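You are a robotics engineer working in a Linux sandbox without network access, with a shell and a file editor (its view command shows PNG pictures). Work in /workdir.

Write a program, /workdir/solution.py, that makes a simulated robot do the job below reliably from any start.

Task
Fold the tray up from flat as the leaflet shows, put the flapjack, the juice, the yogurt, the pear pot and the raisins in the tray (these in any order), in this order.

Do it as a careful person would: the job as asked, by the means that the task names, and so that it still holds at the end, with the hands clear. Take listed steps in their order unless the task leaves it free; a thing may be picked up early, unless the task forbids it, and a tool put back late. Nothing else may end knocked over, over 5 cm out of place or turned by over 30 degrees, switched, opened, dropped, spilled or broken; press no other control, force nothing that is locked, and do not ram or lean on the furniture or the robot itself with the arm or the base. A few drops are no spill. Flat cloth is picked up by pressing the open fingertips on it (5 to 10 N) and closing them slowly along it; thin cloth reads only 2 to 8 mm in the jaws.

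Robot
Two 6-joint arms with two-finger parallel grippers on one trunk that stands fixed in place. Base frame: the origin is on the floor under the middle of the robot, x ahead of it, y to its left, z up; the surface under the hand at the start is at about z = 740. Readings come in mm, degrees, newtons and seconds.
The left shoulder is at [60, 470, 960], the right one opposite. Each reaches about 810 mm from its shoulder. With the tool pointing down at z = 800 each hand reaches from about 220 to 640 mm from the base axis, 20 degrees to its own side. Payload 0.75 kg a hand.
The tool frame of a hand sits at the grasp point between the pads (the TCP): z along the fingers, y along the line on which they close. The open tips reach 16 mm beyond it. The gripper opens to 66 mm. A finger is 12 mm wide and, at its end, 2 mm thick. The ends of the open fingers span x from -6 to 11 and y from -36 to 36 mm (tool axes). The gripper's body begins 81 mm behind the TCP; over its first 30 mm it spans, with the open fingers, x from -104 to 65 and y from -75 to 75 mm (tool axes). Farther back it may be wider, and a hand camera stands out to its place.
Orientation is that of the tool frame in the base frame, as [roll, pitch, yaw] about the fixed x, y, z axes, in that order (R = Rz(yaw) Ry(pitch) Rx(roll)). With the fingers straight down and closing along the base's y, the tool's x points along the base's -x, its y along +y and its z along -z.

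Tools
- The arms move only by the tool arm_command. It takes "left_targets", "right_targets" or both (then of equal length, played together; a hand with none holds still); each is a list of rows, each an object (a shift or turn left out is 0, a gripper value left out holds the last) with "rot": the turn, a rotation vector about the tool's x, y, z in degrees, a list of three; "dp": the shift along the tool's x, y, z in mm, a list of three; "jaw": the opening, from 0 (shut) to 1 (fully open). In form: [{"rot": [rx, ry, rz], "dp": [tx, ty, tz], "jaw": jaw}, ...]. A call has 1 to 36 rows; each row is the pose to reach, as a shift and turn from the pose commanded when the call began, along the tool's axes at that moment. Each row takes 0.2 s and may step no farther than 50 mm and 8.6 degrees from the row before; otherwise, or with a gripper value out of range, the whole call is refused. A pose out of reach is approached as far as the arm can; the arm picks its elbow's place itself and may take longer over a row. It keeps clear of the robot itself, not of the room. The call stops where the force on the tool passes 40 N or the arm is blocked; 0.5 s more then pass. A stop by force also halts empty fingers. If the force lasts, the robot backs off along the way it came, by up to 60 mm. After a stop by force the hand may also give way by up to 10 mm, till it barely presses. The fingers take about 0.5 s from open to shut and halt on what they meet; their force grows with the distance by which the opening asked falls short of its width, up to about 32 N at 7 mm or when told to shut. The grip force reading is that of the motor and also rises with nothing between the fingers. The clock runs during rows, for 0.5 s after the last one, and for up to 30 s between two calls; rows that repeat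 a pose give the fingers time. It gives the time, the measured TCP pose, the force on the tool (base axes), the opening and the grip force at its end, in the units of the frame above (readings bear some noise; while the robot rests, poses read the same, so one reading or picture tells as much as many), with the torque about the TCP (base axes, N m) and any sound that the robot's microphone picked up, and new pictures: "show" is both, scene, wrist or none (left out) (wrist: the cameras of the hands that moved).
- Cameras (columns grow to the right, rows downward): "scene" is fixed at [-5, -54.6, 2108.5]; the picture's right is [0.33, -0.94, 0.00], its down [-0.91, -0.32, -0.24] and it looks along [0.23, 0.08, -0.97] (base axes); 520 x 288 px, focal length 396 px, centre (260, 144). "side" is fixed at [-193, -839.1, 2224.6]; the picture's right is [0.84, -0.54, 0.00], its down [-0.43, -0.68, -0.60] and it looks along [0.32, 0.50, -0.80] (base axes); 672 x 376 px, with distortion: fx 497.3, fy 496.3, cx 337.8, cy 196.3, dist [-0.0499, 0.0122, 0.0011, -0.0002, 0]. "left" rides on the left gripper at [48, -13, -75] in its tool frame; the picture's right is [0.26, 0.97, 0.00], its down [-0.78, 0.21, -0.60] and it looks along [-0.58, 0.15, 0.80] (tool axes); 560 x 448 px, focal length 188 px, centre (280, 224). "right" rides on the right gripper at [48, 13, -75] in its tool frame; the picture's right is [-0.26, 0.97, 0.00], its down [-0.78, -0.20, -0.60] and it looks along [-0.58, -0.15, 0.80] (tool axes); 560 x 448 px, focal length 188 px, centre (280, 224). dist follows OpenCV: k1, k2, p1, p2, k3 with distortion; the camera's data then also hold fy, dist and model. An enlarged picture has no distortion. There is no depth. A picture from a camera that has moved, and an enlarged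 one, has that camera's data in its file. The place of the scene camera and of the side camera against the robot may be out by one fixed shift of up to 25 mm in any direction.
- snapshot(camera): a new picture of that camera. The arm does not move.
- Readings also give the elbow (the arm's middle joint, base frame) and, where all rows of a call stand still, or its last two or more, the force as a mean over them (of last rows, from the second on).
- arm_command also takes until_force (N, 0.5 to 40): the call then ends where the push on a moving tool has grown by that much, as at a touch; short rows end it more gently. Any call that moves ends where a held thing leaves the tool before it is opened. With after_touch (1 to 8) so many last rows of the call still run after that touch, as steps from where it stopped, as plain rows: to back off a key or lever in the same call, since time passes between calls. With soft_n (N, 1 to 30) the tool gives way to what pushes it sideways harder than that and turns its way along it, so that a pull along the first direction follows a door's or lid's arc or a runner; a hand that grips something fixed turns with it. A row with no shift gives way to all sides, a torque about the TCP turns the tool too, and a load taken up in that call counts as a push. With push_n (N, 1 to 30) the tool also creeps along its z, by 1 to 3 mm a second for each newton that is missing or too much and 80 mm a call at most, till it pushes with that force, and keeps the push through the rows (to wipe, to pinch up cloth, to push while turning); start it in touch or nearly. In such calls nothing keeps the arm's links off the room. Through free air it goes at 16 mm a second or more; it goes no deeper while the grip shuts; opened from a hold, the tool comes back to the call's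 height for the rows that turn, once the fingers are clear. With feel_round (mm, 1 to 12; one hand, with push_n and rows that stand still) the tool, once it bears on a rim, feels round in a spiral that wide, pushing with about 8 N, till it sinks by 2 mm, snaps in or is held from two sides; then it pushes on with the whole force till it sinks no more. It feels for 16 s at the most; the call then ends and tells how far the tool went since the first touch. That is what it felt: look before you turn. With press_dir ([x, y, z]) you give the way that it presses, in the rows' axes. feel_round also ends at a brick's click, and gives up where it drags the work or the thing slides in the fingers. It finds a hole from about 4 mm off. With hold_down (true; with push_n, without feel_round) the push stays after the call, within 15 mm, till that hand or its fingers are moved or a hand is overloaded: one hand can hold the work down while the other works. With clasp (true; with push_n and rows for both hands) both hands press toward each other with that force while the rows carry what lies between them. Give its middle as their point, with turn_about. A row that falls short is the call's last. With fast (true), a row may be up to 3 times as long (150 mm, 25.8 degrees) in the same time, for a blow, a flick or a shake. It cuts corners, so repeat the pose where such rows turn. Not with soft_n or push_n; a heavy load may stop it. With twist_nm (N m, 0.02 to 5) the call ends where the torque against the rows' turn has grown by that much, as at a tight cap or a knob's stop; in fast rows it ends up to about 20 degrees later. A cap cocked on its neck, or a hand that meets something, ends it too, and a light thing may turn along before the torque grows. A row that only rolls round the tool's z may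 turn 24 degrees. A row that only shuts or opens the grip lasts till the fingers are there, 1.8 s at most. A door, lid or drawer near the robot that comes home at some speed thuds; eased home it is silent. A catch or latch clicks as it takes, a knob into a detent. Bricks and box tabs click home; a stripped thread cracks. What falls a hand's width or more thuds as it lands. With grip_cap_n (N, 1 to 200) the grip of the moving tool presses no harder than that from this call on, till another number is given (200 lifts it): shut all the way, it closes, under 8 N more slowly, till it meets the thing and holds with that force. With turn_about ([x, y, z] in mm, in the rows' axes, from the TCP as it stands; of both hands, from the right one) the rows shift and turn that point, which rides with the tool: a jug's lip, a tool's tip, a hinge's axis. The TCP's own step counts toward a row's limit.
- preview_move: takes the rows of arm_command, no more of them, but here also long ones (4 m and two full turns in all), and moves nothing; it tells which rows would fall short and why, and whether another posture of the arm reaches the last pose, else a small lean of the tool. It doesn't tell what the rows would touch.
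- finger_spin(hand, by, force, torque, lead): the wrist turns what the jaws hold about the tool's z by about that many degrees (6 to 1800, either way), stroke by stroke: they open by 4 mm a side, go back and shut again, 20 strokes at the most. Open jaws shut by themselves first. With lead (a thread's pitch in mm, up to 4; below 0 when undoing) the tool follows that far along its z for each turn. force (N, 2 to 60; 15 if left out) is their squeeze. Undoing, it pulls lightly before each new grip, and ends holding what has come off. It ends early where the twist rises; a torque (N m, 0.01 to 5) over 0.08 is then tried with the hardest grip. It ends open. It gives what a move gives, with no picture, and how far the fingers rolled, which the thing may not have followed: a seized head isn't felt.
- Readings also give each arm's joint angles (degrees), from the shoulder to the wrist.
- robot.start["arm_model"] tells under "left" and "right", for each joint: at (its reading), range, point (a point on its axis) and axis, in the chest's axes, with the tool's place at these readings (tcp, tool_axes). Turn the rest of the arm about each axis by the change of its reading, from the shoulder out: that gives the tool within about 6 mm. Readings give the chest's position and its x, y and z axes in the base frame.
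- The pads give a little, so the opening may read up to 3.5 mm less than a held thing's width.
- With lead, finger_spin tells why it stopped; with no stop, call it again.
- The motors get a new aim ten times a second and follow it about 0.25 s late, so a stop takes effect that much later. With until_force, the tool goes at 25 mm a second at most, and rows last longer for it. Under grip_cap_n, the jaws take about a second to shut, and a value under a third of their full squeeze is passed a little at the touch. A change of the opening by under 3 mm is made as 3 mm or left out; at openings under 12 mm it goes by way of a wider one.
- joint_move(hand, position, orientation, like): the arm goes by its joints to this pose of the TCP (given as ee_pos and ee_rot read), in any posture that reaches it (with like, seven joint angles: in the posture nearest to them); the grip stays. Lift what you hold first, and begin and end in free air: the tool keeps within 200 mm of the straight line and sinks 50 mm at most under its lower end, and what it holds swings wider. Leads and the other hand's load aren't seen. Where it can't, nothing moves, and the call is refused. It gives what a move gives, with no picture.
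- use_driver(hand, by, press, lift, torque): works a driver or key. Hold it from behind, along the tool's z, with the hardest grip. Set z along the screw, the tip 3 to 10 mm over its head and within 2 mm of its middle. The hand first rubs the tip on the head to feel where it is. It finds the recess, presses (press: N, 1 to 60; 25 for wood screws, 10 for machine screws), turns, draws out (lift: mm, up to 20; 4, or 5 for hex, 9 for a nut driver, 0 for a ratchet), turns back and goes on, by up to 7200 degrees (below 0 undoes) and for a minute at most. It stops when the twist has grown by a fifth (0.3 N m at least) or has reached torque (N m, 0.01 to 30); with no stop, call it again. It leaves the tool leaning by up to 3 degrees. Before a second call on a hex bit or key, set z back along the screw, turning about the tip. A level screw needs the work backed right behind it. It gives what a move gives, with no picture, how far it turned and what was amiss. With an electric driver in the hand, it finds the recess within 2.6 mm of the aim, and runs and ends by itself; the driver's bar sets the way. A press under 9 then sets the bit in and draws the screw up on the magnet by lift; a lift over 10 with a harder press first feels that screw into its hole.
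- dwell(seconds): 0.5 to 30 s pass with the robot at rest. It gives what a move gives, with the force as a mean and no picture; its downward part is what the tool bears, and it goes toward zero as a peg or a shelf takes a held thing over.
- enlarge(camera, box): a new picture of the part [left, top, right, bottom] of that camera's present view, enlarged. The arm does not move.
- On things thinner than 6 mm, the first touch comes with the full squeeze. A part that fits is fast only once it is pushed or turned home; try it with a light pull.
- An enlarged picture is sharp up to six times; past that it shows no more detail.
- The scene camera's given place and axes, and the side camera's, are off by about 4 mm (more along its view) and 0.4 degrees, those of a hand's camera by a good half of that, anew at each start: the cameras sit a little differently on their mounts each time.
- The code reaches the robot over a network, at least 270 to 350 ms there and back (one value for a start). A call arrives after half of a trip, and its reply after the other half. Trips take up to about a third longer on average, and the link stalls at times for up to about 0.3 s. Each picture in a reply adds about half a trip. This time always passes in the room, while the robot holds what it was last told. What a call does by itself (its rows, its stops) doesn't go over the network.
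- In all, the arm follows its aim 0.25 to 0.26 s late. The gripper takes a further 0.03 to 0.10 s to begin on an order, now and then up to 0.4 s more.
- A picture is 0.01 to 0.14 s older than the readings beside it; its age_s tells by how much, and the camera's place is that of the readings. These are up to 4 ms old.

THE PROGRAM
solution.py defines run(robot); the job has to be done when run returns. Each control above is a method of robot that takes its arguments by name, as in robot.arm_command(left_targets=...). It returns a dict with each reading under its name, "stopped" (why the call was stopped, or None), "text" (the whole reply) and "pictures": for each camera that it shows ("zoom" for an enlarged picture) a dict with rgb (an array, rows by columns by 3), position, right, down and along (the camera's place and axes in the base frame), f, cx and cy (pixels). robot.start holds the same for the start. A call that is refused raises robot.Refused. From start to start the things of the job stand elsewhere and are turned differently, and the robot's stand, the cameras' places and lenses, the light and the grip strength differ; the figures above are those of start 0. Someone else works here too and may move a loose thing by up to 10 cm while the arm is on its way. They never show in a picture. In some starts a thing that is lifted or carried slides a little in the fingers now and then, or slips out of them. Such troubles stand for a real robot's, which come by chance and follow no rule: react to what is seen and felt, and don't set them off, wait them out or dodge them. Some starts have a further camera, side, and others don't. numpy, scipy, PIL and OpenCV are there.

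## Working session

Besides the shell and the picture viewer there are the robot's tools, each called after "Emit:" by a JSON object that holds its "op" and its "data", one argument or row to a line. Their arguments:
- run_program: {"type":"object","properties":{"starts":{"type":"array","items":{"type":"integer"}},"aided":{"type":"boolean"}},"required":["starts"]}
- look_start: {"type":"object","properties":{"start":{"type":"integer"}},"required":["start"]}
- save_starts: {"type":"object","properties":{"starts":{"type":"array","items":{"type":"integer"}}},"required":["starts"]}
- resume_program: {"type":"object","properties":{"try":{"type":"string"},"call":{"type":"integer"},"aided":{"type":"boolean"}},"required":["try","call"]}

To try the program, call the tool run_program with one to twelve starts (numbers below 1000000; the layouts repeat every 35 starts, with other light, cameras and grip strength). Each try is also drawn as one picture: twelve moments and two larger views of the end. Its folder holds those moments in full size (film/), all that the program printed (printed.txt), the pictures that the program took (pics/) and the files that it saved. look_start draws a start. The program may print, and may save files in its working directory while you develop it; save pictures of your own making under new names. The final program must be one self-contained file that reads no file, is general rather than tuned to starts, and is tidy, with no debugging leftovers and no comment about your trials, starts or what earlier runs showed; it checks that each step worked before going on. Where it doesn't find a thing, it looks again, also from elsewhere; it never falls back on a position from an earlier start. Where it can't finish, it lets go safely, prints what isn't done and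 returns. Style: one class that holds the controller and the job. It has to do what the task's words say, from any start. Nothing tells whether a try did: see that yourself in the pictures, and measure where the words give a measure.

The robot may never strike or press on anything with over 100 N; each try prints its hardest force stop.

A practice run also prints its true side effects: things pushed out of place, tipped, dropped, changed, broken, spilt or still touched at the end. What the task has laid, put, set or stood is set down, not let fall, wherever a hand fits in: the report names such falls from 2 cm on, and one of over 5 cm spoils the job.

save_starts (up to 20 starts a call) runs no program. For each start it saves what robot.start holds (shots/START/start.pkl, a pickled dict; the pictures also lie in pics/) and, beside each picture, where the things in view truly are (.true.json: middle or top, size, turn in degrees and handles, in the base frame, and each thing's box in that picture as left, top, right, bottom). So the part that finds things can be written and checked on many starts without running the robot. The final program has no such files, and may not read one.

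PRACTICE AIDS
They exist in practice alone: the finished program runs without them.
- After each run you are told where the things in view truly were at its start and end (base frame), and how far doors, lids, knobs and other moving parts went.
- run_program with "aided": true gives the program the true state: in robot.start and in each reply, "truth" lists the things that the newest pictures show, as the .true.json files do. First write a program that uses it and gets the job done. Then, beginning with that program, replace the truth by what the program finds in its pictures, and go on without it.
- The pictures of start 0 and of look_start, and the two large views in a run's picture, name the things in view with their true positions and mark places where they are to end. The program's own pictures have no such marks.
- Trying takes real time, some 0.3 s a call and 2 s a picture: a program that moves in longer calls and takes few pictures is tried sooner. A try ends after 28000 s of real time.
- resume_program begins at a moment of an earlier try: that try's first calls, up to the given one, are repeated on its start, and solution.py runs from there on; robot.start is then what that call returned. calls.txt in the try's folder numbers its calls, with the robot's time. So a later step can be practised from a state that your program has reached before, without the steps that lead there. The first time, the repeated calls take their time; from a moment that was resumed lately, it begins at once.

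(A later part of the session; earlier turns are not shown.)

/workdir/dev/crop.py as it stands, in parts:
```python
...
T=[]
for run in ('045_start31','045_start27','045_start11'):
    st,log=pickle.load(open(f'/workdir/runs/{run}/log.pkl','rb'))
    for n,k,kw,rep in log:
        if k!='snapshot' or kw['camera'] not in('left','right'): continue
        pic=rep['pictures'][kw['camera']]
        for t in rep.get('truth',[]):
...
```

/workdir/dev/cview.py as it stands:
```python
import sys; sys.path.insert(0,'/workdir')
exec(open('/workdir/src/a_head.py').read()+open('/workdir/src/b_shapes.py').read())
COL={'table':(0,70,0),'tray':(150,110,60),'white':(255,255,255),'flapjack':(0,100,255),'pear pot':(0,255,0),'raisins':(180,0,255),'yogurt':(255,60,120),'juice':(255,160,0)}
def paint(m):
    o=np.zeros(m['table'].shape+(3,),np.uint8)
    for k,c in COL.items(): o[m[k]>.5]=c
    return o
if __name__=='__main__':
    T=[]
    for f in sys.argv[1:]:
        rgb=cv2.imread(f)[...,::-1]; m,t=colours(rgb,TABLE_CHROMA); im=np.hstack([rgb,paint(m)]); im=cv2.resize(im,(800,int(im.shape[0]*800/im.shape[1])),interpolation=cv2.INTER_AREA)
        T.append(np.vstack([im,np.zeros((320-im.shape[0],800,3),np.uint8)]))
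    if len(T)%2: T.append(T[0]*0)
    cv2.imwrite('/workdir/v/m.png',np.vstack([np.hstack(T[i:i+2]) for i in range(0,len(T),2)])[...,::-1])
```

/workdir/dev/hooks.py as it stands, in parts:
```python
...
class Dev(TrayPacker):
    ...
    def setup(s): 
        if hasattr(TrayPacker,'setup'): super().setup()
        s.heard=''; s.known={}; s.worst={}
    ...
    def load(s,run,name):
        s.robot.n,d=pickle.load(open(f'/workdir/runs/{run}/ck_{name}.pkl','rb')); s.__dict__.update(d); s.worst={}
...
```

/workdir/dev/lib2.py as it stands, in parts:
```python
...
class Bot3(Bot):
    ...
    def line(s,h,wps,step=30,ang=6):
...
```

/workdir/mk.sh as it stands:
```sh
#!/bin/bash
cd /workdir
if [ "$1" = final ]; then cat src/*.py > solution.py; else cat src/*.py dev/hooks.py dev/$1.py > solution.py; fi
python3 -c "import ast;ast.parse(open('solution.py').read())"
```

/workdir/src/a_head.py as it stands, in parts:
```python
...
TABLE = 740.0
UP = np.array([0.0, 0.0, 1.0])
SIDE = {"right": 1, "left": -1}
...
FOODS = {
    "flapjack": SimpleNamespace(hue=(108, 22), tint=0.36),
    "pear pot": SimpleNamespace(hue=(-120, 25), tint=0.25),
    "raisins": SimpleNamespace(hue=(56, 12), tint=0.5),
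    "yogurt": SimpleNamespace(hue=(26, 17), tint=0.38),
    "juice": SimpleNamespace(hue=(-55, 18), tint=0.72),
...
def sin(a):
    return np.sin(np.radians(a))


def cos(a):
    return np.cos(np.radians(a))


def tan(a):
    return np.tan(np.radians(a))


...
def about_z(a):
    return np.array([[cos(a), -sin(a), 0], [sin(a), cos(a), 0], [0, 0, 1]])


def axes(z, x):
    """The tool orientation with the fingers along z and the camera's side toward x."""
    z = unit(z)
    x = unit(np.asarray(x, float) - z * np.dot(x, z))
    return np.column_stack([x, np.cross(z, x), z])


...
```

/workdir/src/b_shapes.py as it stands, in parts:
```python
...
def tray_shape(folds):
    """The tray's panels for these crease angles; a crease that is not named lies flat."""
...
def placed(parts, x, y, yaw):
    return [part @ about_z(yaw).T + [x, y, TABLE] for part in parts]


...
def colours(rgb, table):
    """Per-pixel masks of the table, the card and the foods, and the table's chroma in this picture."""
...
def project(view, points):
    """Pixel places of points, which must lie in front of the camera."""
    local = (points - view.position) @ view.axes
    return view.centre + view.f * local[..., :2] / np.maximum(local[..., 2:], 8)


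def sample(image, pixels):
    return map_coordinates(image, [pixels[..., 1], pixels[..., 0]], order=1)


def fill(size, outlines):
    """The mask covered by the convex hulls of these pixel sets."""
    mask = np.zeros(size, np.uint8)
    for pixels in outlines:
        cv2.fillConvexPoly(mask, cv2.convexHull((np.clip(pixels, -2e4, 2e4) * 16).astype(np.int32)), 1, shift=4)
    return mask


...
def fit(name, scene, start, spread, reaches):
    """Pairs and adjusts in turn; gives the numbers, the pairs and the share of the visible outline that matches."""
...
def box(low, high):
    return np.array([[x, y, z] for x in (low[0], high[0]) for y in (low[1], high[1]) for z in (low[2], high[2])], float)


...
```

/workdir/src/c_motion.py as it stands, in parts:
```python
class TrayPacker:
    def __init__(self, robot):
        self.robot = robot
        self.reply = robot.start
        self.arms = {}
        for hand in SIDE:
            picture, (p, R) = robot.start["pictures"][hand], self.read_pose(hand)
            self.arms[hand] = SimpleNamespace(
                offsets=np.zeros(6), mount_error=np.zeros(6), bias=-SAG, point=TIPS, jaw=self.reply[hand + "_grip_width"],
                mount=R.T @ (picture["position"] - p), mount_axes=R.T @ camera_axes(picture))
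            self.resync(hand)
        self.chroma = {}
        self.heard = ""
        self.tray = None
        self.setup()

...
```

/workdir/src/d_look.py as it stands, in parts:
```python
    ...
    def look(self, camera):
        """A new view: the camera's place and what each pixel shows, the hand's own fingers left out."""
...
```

View /workdir/v/m.png

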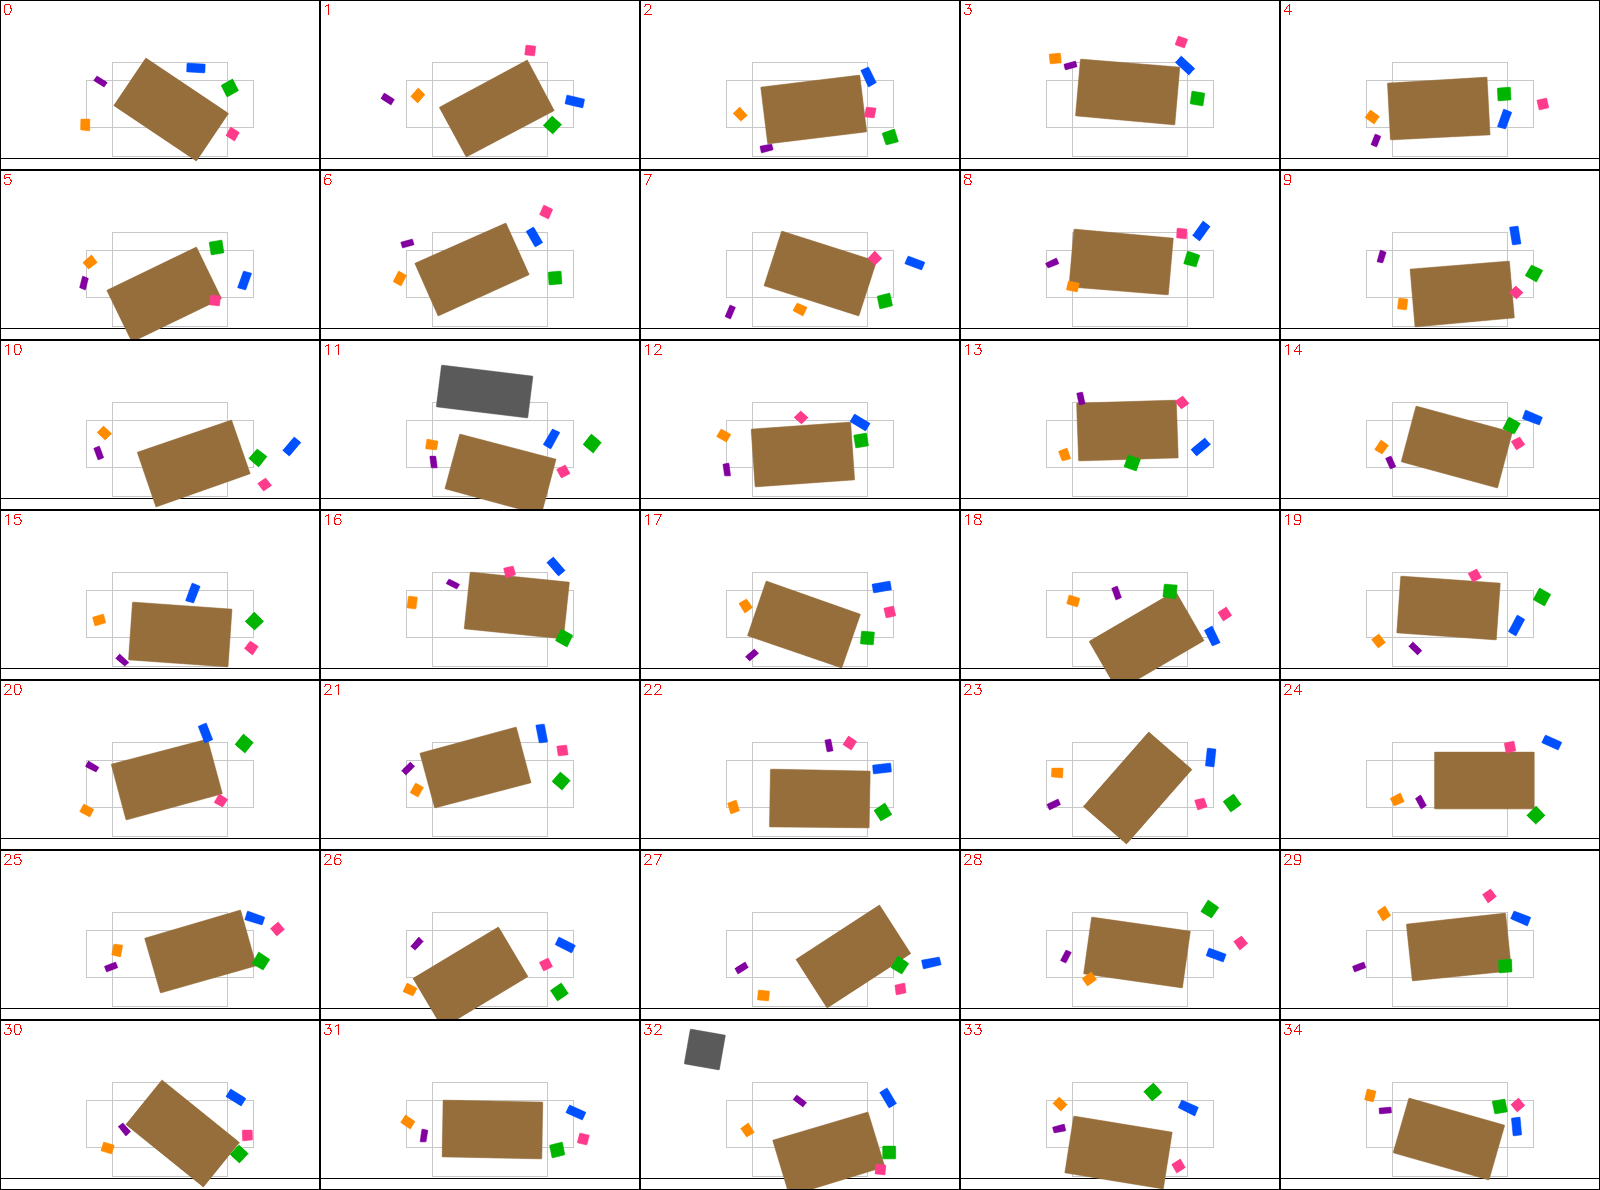

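```bash
cd /workdir && cat > dev/replay.py <<'EOF'
import sys,glob,pickle,time
exec(''.join(open(f).read() for f in sorted(glob.glob('/workdir/src/*.py'))).replace('self.setup()','pass'))
np.set_printoptions(precision=1, suppress=True, linewidth=200)
class Rep:
    def snapshot(s,camera): return s.cur
def replay(run,ck='cal'):
    st,log=pickle.load(open(f'/workdir/runs/{run}/log.pkl','rb')); r=Rep(); r.start=st
    n,d=pickle.load(open(f'/workdir/runs/{run}/ck_{ck}.pkl','rb'))
    j=TrayPacker.__new__(TrayPacker); j.robot=r; j.__dict__.update(d); V=[]; T={}
    for n,k,kw,rep in log:
        T.update({t['name']:t for t in rep.get('truth',[])})
        if k=='snapshot' and kw['camera'] in SIDE:
            r.cur=rep; h=kw['camera']; j.arms[h].jaw=rep.get(h+'_grip_width',66); v=j.look(h); v.n=n; v.rgb=rep['pictures'][h]['rgb']; v.truth={t['name']:t for t in rep.get('truth',[])}; V.append(v)
    return j,V,T
def draw(v,parts,col=(255,255,0),im=None,k=2):
    if im is None: im=cv2.resize(v.rgb,None,fx=k,fy=k,interpolation=cv2.INTER_CUBIC)
    for p in parts: cv2.polylines(im,[cv2.convexHull((((np.clip(project(v,p),-1e4,1e4)+.5)*k-.5)*16).astype(np.int32))],1,col,1,16,4)
    return im
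def grid(ims,cols,f='/workdir/v/m.png'):
    while len(ims)%cols: ims.append(ims[0]*0)
    cv2.imwrite(f,np.vstack([np.hstack(ims[i:i+cols]) for i in range(0,len(ims),cols)])[...,::-1])
EOF
cat > /tmp/t1.py <<'EOF'
exec(open('/workdir/dev/replay.py').read())
ims=[]
for run in ('045_start31','045_start27','045_start11'):
    j,V,T=replay(run)
    V=[v for v in V if v.n<46 or 61<v.n<68]
    xs,ys=np.arange(950,50,-2.5),np.arange(950,-950,-2.5); G=np.stack([*np.meshgrid(xs,ys,indexing='ij'),np.full((len(xs),len(ys)),TABLE)],-1)
    C=[];S=[];O=[]
    for v in V:
        uv=project(v,G); d=G-v.position; ok=(d@v.axes[:,2]>50)&(np.linalg.norm(d,axis=2)<-3*d[...,2]); o=sample(v.open,uv)*ok
        C.append(np.dstack([sample(v.rgb[...,c].astype(float),uv) for c in range(3)])*o[...,None]); S.append(sample(v.masks['table'],uv)*ok); O.append(o)
    S,O=np.array(S),np.array(O); mean=(np.sum(C,0)/np.maximum(O.sum(0),1e-3)[...,None]).astype(np.uint8)
    cnt=(S>.7).sum(0); m=np.dstack([np.minimum(cnt*50,255),255*cnt/np.maximum(O.sum(0),1),O.sum(0)==0]).clip(0,255).astype(np.uint8)
    for im in(mean,m):
        im=im.copy()
        for x in range(100,950,100): cv2.putText(im,str(x),(0,int((950-x)/2.5)+4),0,.4,(255,255,0)); cv2.line(im,(30,int((950-x)/2.5)),(40,int((950-x)/2.5)),(255,255,0))
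        ims.append(im)
    print(run,len(V),{n:(t['centre'],t['size'],t['yaw']) for n,t in T.items() if 'tray' not in n and n not in FOODS})
grid(ims,2)
EOF
python3 /tmp/t1.py
```

```text
045_start31 22 {'leaflet': ([710.0, -4.0, 873.0], [420.0, 193.0, 265.0], -97.0), 'napkin pack': ([739.0, -659.0, 785.0], [160.0, 110.0, 90.0], -86.0)}
045_start27 22 {'leaflet': ([736.0, -171.0, 873.0], [420.0, 193.0, 265.0], -88.0), 'napkin pack': ([732.0, -739.0, 785.0], [160.0, 110.0, 90.0], -83.0), 'disposables pack': ([753.0, 421.0, 810.0], [160.0, 160.0, 140.0], -99.0)}
045_start11 22 {'disposables pack': ([689.0, 509.0, 810.0], [160.0, 160.0, 140.0], -94.0), 'leaflet': ([662.0, -19.0, 873.0], [420.0, 193.0, 265.0], -97.0), 'napkin pack': ([781.0, -647.0, 785.0], [160.0, 110.0, 90.0], -77.0)}
```

View /workdir/v/m.png

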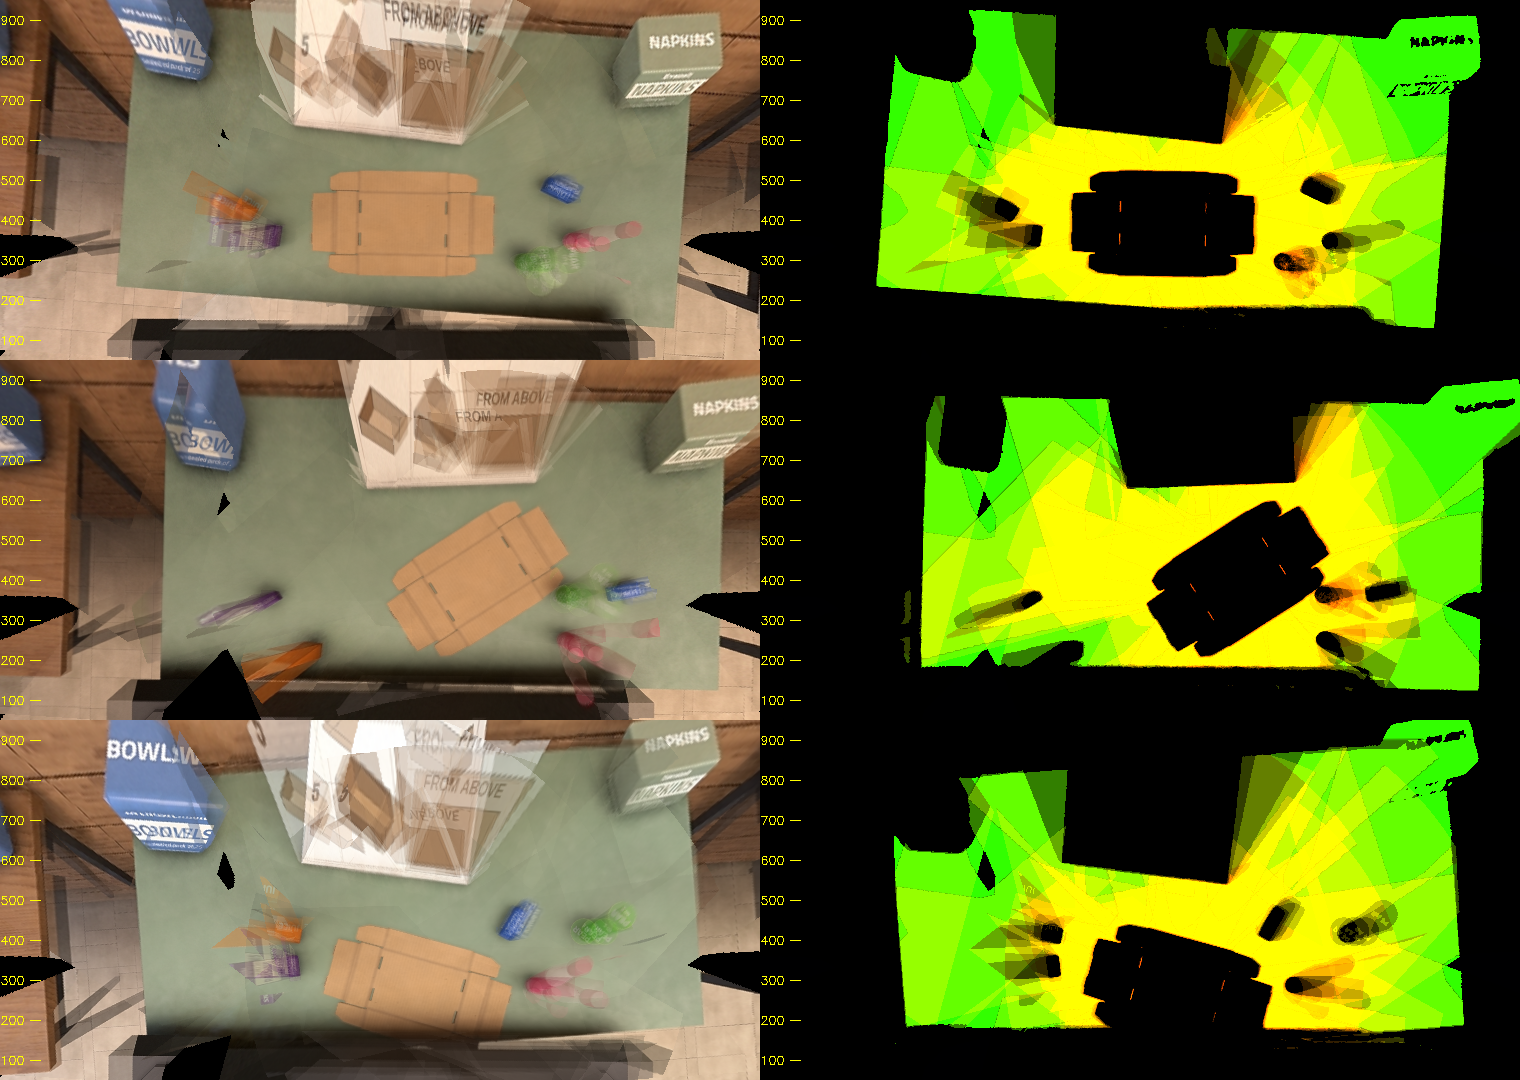

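```bash
cd /workdir && ./mk.sh f5 && python3 dev/fake.py | tail -20 && cat > /tmp/t2.py <<'EOF'
import numpy as np
P=np.load('/tmp/swept.npy'); X=-(P[:,1]+45); Y=P[:,0]-395; Z=P[:,2]-740
print('X     back(Y-.5z) at z | front z<100 , z<110')
for x in range(-400,401,40):
    m=(np.abs(X-x)<=20)&(Z<270)
    if not m.any(): continue
    k=np.argmax((Y-.5*Z)[m]); f=[Y[m&(Z<h)].min() if (m&(Z<h)).any() else 0 for h in (30,60,80,100,115)]; b=[Y[m&(Z<h)].max() if (m&(Z<h)).any() else 0 for h in (30,60,80,100,115)]
    print(x,round((Y-.5*Z)[m][k]),round(Z[m][k]),np.round(f),np.round(b))
EOF
python3 /tmp/t2.py; cat > /tmp/t3.py <<'EOF'
exec(open('/workdir/dev/replay.py').read())
j,V,T=replay('045_start11'); t=T['leaflet']; ims=[]
for v in V[:22]:
    A=about_z(t['yaw']); c=np.r_[t['centre'][:2],TABLE]-[5,0,0]
    parts=[np.array([[x,-96.5+y,z] for x in(-210,210) for y,z in((0,0),(265*tan(a),265))])@A.T+c for a in (30,)]
    d=(parts[0]-v.position)@v.axes[:,2]
    if d.min()>30: ims.append(draw(v,parts,k=1))
grid(ims[:9],3)
EOF
python3 /tmp/t3.py
```

```text
clearances: hands table plate joint q5 reach
   ('hold_down', 'left') [150.  41. 129.  14.  39.  58.]
   ('peel', 'right') [46. 30. 66.  8. 31. 23.]
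   ('start_wall', 'right') [28. 12. 47. 18. 25. 38.]
   ('raise_wall', 'right') [52. 30. 30.  8. 14. 59.]
   ('let_go', 'left') [166.  41. 129.  14.  39.  57.]
   ('fold_ear', 'right') [ 48.  79.  40.  28.  23. 106.]
   ('hold_down', 'right') [173.  41. 149.  30.  33. 154.]
   ('fold_ear', 'left') [61. 79. 40. 20. 26. 63.]
   ('peel', 'left') [ 74.  30. 141.  23.  44.  76.]
   ('raise_end', 'left') [ 63.  27. 163.  32.  33. 102.]
   ('roll_end', 'left') [ 42.  30. 163.  20.  33.  72.]
   ('squeeze', 'left') [ 44.  66. 163.  21.  61.  79.]
   ('press_top', 'left') [ 48.  90. 159.  25.  67.  69.]
   ('let_go', 'right') [185.  41. 149.  30.  33. 154.]
   ('raise_end', 'right') [ 63.  27. 163.  41.  33. 162.]
   ('roll_end', 'right') [ 42.  30. 163.  31.  34. 137.]
   ('squeeze', 'right') [ 44.  66. 163.  32.  50. 144.]
   ('press_top', 'right') [ 48.  90. 159.  37.  56. 134.]
time 349.1000000000001
X     back(Y-.5z) at z | front z<100 , z<110
-400 -45 145 [0 0 0 0 0] [0 0 0 0 0]
-360 44 125 [  0. -18. -18. -18. -18.] [ 0. 22. 22. 22. 22.]
-320 53 108 [  0. -22. -22. -22. -22.] [  0.  22.  22.  28. 106.]
-280 53 108 [-16. -22. -22. -22. -62.] [ 16.  22.  22.  28. 106.]
-240 67 93 [ -16.  -22.  -22. -140. -140.] [ 16.  22.  22. 114. 114.]
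-200 134 112 [ -16. -121. -141. -144. -190.] [ 16. 121. 141. 144. 190.]
-160 131 118 [ -13. -131. -138. -144. -144.] [ 13. 131. 138. 144. 144.]
-120 62 112 [ -11.  -59.  -70.  -72. -118.] [ 13.  59.  70.  72. 118.]
-80 57 122 [-11. -55. -96. -96. -96.] [13. 55. 96. 96. 96.]
-40 55 82 [-49. -62. -62. -96. -96.] [49. 62. 62. 96. 96.]
0 72 96 [ -45.  -56.  -62. -114. -114.] [ 45.  56.  62. 120. 120.]
40 136 135 [ -29. -118. -119. -119. -119.] [ 29. 118. 119. 120. 120.]
80 149 93 [-156. -171. -180. -195. -195.] [156. 171. 180. 195. 195.]
120 153 80 [-155. -177. -180. -196. -198.] [155. 177. 180. 196. 198.]
160 149 92 [-147. -158. -164. -195. -197.] [147. 158. 164. 195. 197.]
200 144 119 [-110. -121. -143. -145. -190.] [110. 121. 141. 144. 190.]
240 91 57 [ -16. -119. -119. -140. -140.] [ 16. 119. 119. 120. 120.]
280 53 108 [-16. -22. -22. -22. -62.] [ 16.  22.  22.  28. 106.]
320 53 108 [  0. -22. -22. -22. -22.] [  0.  22.  22.  28. 106.]
360 44 125 [  0. -18. -18. -18. -18.] [ 0. 22. 22. 22. 22.]
400 -45 145 [0 0 0 0 0] [0 0 0 0 0]
```

View /workdir/v/m.png

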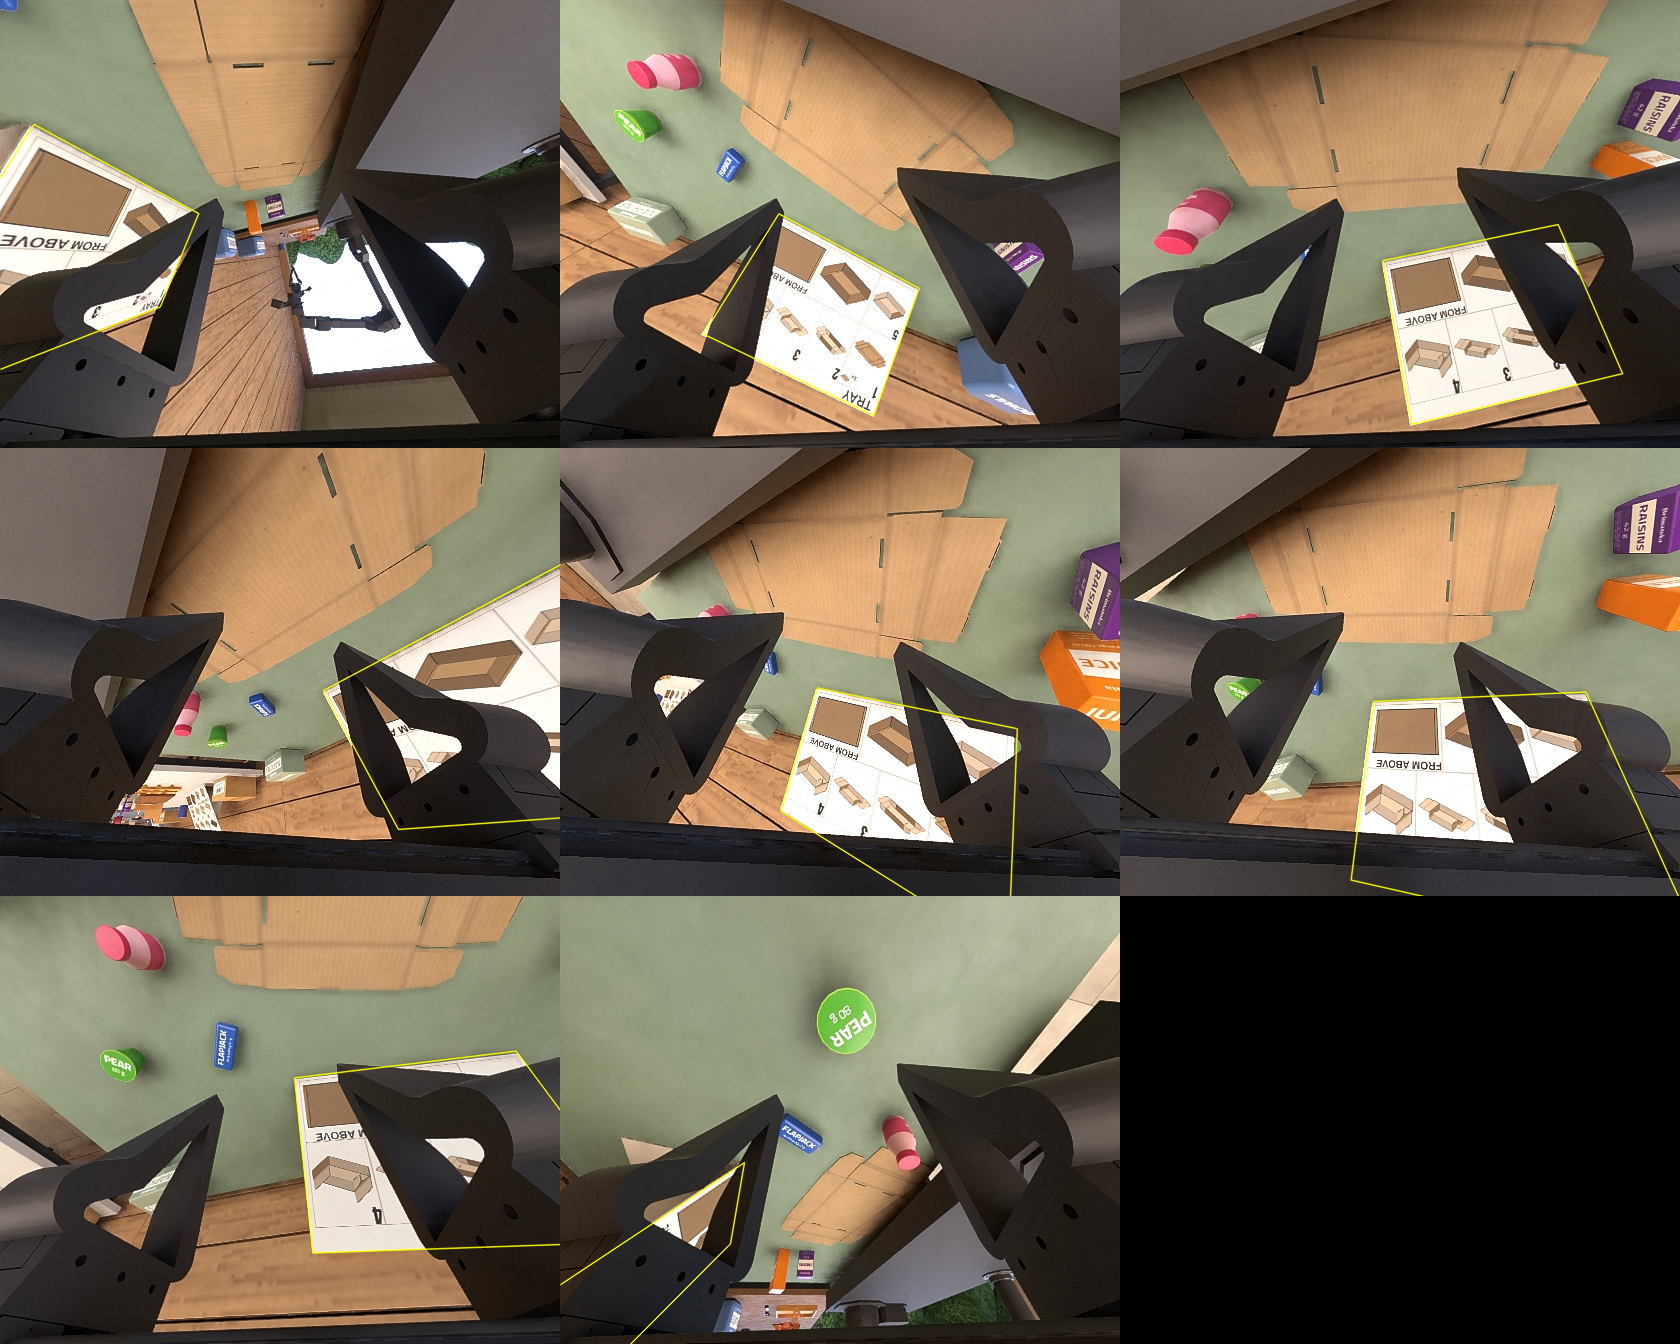

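```bash
cd /workdir && cat > /tmp/t4.py <<'EOF'
exec(open('/workdir/dev/replay.py').read())
def lathe(*prof): return np.array([[r*cos(a),r*sin(a),z] for r,z in prof for a in range(0,360,18)])
def carton(l,w,h,b): 
    half=np.array([l,w,h])/2
    return np.vstack([box(-half+b*(1-e),half-b*(1-e)) for e in np.eye(3)])+half*UP
M={'yogurt':(lambda p:[lathe((p[0],0),(p[1],p[2]),(p[3],p[4])),lathe((p[5],p[6]),(p[5],86))],[20,21,52,12,74,14,75]),
   'pear pot':(lambda p:[lathe((p[0],0),(p[1],46)),lathe((p[2],46),(p[2],48))],[21,26,28]),
   'juice':(lambda p:[carton(*p)],[48,38,105,1]),'raisins':(lambda p:[carton(*p)],[52,24,72,1]),'flapjack':(lambda p:[carton(*p)],[80,36,22,3])}
for run in ('045_start31','045_start27','045_start11'):
    j,V,T=replay(run)
    for n,(f,p0) in M.items():
        c=np.array(T[n]['centre']); vs=[v for v in V if (c-v.position)@v.axes[:,2]>100 and np.linalg.norm(c-v.position)<480 and sample(v.open,project(v,c)[None])[0]>.5]
        s=np.r_[c[:2]-[4,0],T[n]['yaw'],p0]
        x,pairs,q=fit(n,lambda x:[(v,placed(f(x[3:]),*x[:3])) for v in vs],s,np.r_[10,10,5,np.full(len(p0),2)],(5,4,3,3))
        print(run[-2:],n,len(vs),x[:3]-np.r_[c[:2],T[n]['yaw']],x[3:],round(q,2))
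EOF
python3 /tmp/t4.py; python3 dev/cview.py runs/045_start11/pics/0{60,66,69,72,84,90}_*.png runs/045_start27/pics/0{72,84}_*.png
```

```text
31 yogurt 6 [-2.7 -0.5 -2.1] [20.  21.4 48.5 13.2 74.2 15.5 75.2] 0.89
31 pear pot 13 [-3.  -0.8  0.1] [18.7 29.4 29. ] 0.83
31 juice 7 [-3.6 -0.2  0.5] [ 48.4  38.1 104.3   2.3] 0.67
31 raisins 8 [-3.8  0.2  0.3] [51.2 23.8 70.1  1.8] 0.71
31 flapjack 7 [-2.7 -0.2 -0.4] [78.8 35.  23.1  3.3] 0.94
27 yogurt 11 [-7.  -0.1  2.2] [21.2 22.3 45.8 12.3 74.1 15.7 73.8] 0.71
27 pear pot 11 [-5.1 -0.7 -0.4] [21.3 30.3 30. ] 0.67
27 juice 3 [-4.9  0.6 -0.3] [ 48.8  38.6 104.6   2.8] 0.54
27 raisins 4 [-5.6  0.4 -0.1] [51.5 23.5 71.   2.1] 0.8
27 flapjack 6 [-5.6 -0.8 -0.6] [80.5 36.1 21.   3.8] 0.95
11 yogurt 9 [-6.3  0.8  5.1] [21.  22.2 44.6 12.4 74.1 15.2 74.6] 0.67
11 pear pot 6 [-4.1  0.5 -0.1] [19.  29.2 29. ] 0.95
11 juice 8 [-0.9 -1.8 -4.3] [ 45.9  35.6 103.    0.8] 0.53
11 raisins 9 [-2.8 -2.3 -0.3] [51.4 23.6 70.4  1.8] 0.68
11 flapjack 8 [-4.9  0.7 -0.1] [80.4 36.8 21.9  3.9] 0.9
```

View /workdir/v/m.png

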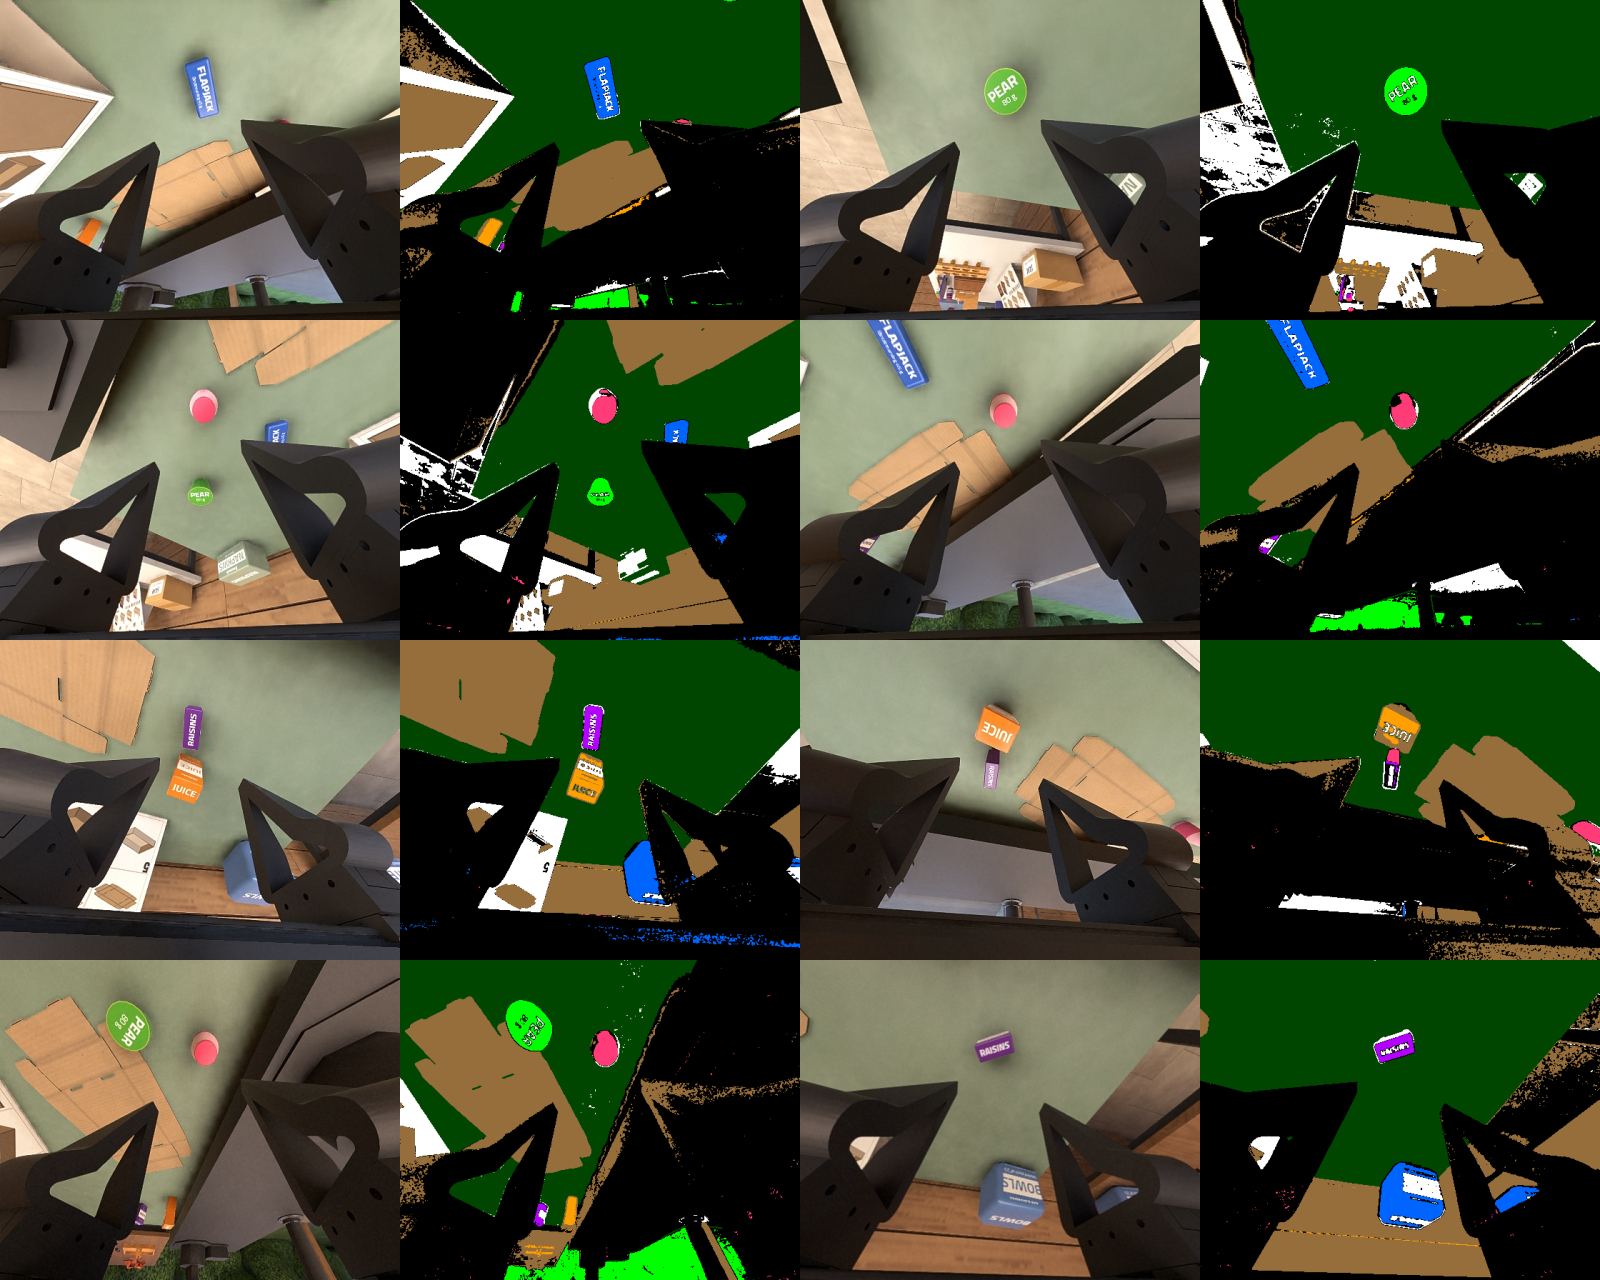

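```bash
cd /workdir && cat > /tmp/t5.py <<'EOF'
exec(open('/workdir/dev/replay.py').read())
def lathe(*prof): return np.array([[r*cos(a),r*sin(a),z] for r,z in prof for a in range(0,360,18)])
def carton(l,w,h,b): 
    half=np.array([l,w,h])/2
    return np.vstack([box(-half+b*(1-e),half-b*(1-e)) for e in np.eye(3)])+half*UP
M={'yogurt':[lathe((20,0),(21,48),(12,74)),lathe((15,75),(15,86))],'pear pot':[lathe((19,0),(28,48))],'juice':[carton(48,38,105,2)],'raisins':[carton(52,24,72,2)],'flapjack':[carton(80,36,22,4)],'tray':tray_shape({})}
COL={'tray':(150,110,60),'flapjack':(0,100,255),'pear pot':(0,255,0),'raisins':(180,0,255),'yogurt':(255,60,120),'juice':(255,160,0),'table':(200,200,200)}
D={n:[] for n in COL}
for run in ('045_start31','045_start27','045_start11'):
    j,V,T=replay(run)
    for v in V:
        _,tab=colours(v.rgb,j.chroma[v.camera]); log=np.log(cv2.GaussianBlur(v.rgb.astype(np.float32),(0,0),.6)+6); ch=log[...,::2]-log[...,1:2]-tab; L=log.mean(2); L=L-np.median(L[v.masks['table']>.9]); F=np.dstack([ch,L,log[...,0]-np.median(log[...,1][v.masks['table']>.9])])
        S={}
        for n,sh in M.items():
            P=placed(sh,T[n]['centre'][0]-4.5,T[n]['centre'][1],T[n]['yaw'])
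            S[n]=fill(v.open.shape,[project(v,p) for p in P]) if ((np.vstack(P)-v.position)@v.axes[:,2]).min()>20 else np.zeros(v.open.shape,np.uint8)
        for n in M:
            if n=='tray' and run[-2:]=='11': continue
            oth=cv2.dilate(np.max([S[k] for k in S if k!=n and k!='tray'],0),np.ones((7,7),np.uint8))
            m=(cv2.erode(S[n],np.ones((5,5),np.uint8))>0)&(oth==0)&(v.open>0)
            if np.linalg.norm(np.array(T[n]['centre'])-v.position)<480: D[n].append(F[m][::20 if n=='tray' else 1])
ims=[]
for a,b in((0,1),(3,1)):
    im=np.zeros((800,800,3),np.float32)
    for n,c in COL.items():
        if not D[n]: continue
        F=np.vstack(D[n]); H=np.histogram2d(-F[:,b],F[:,a],200,[[-2,2],[-2,2]])[0]/len(F); H=cv2.resize(np.clip(np.log10(H+1e-9)+4.3,0,2)/2,(800,800),interpolation=0); im+=H[...,None]*c
    im=im.clip(0,255).astype(np.uint8)
    for k in np.arange(-1.5,2,.5): cv2.line(im,(int(400+200*k),0),(int(400+200*k),800),(60,60,60)); cv2.line(im,(0,int(400-200*k)),(800,int(400-200*k)),(60,60,60)); cv2.putText(im,str(k),(int(402+200*k),12),0,.4,(255,255,255)); cv2.putText(im,str(k),(2,int(398-200*k)),0,.4,(255,255,255))
    ims.append(im)
grid(ims,2)
EOF
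python3 /tmp/t5.py
```

```text
(no output)
```

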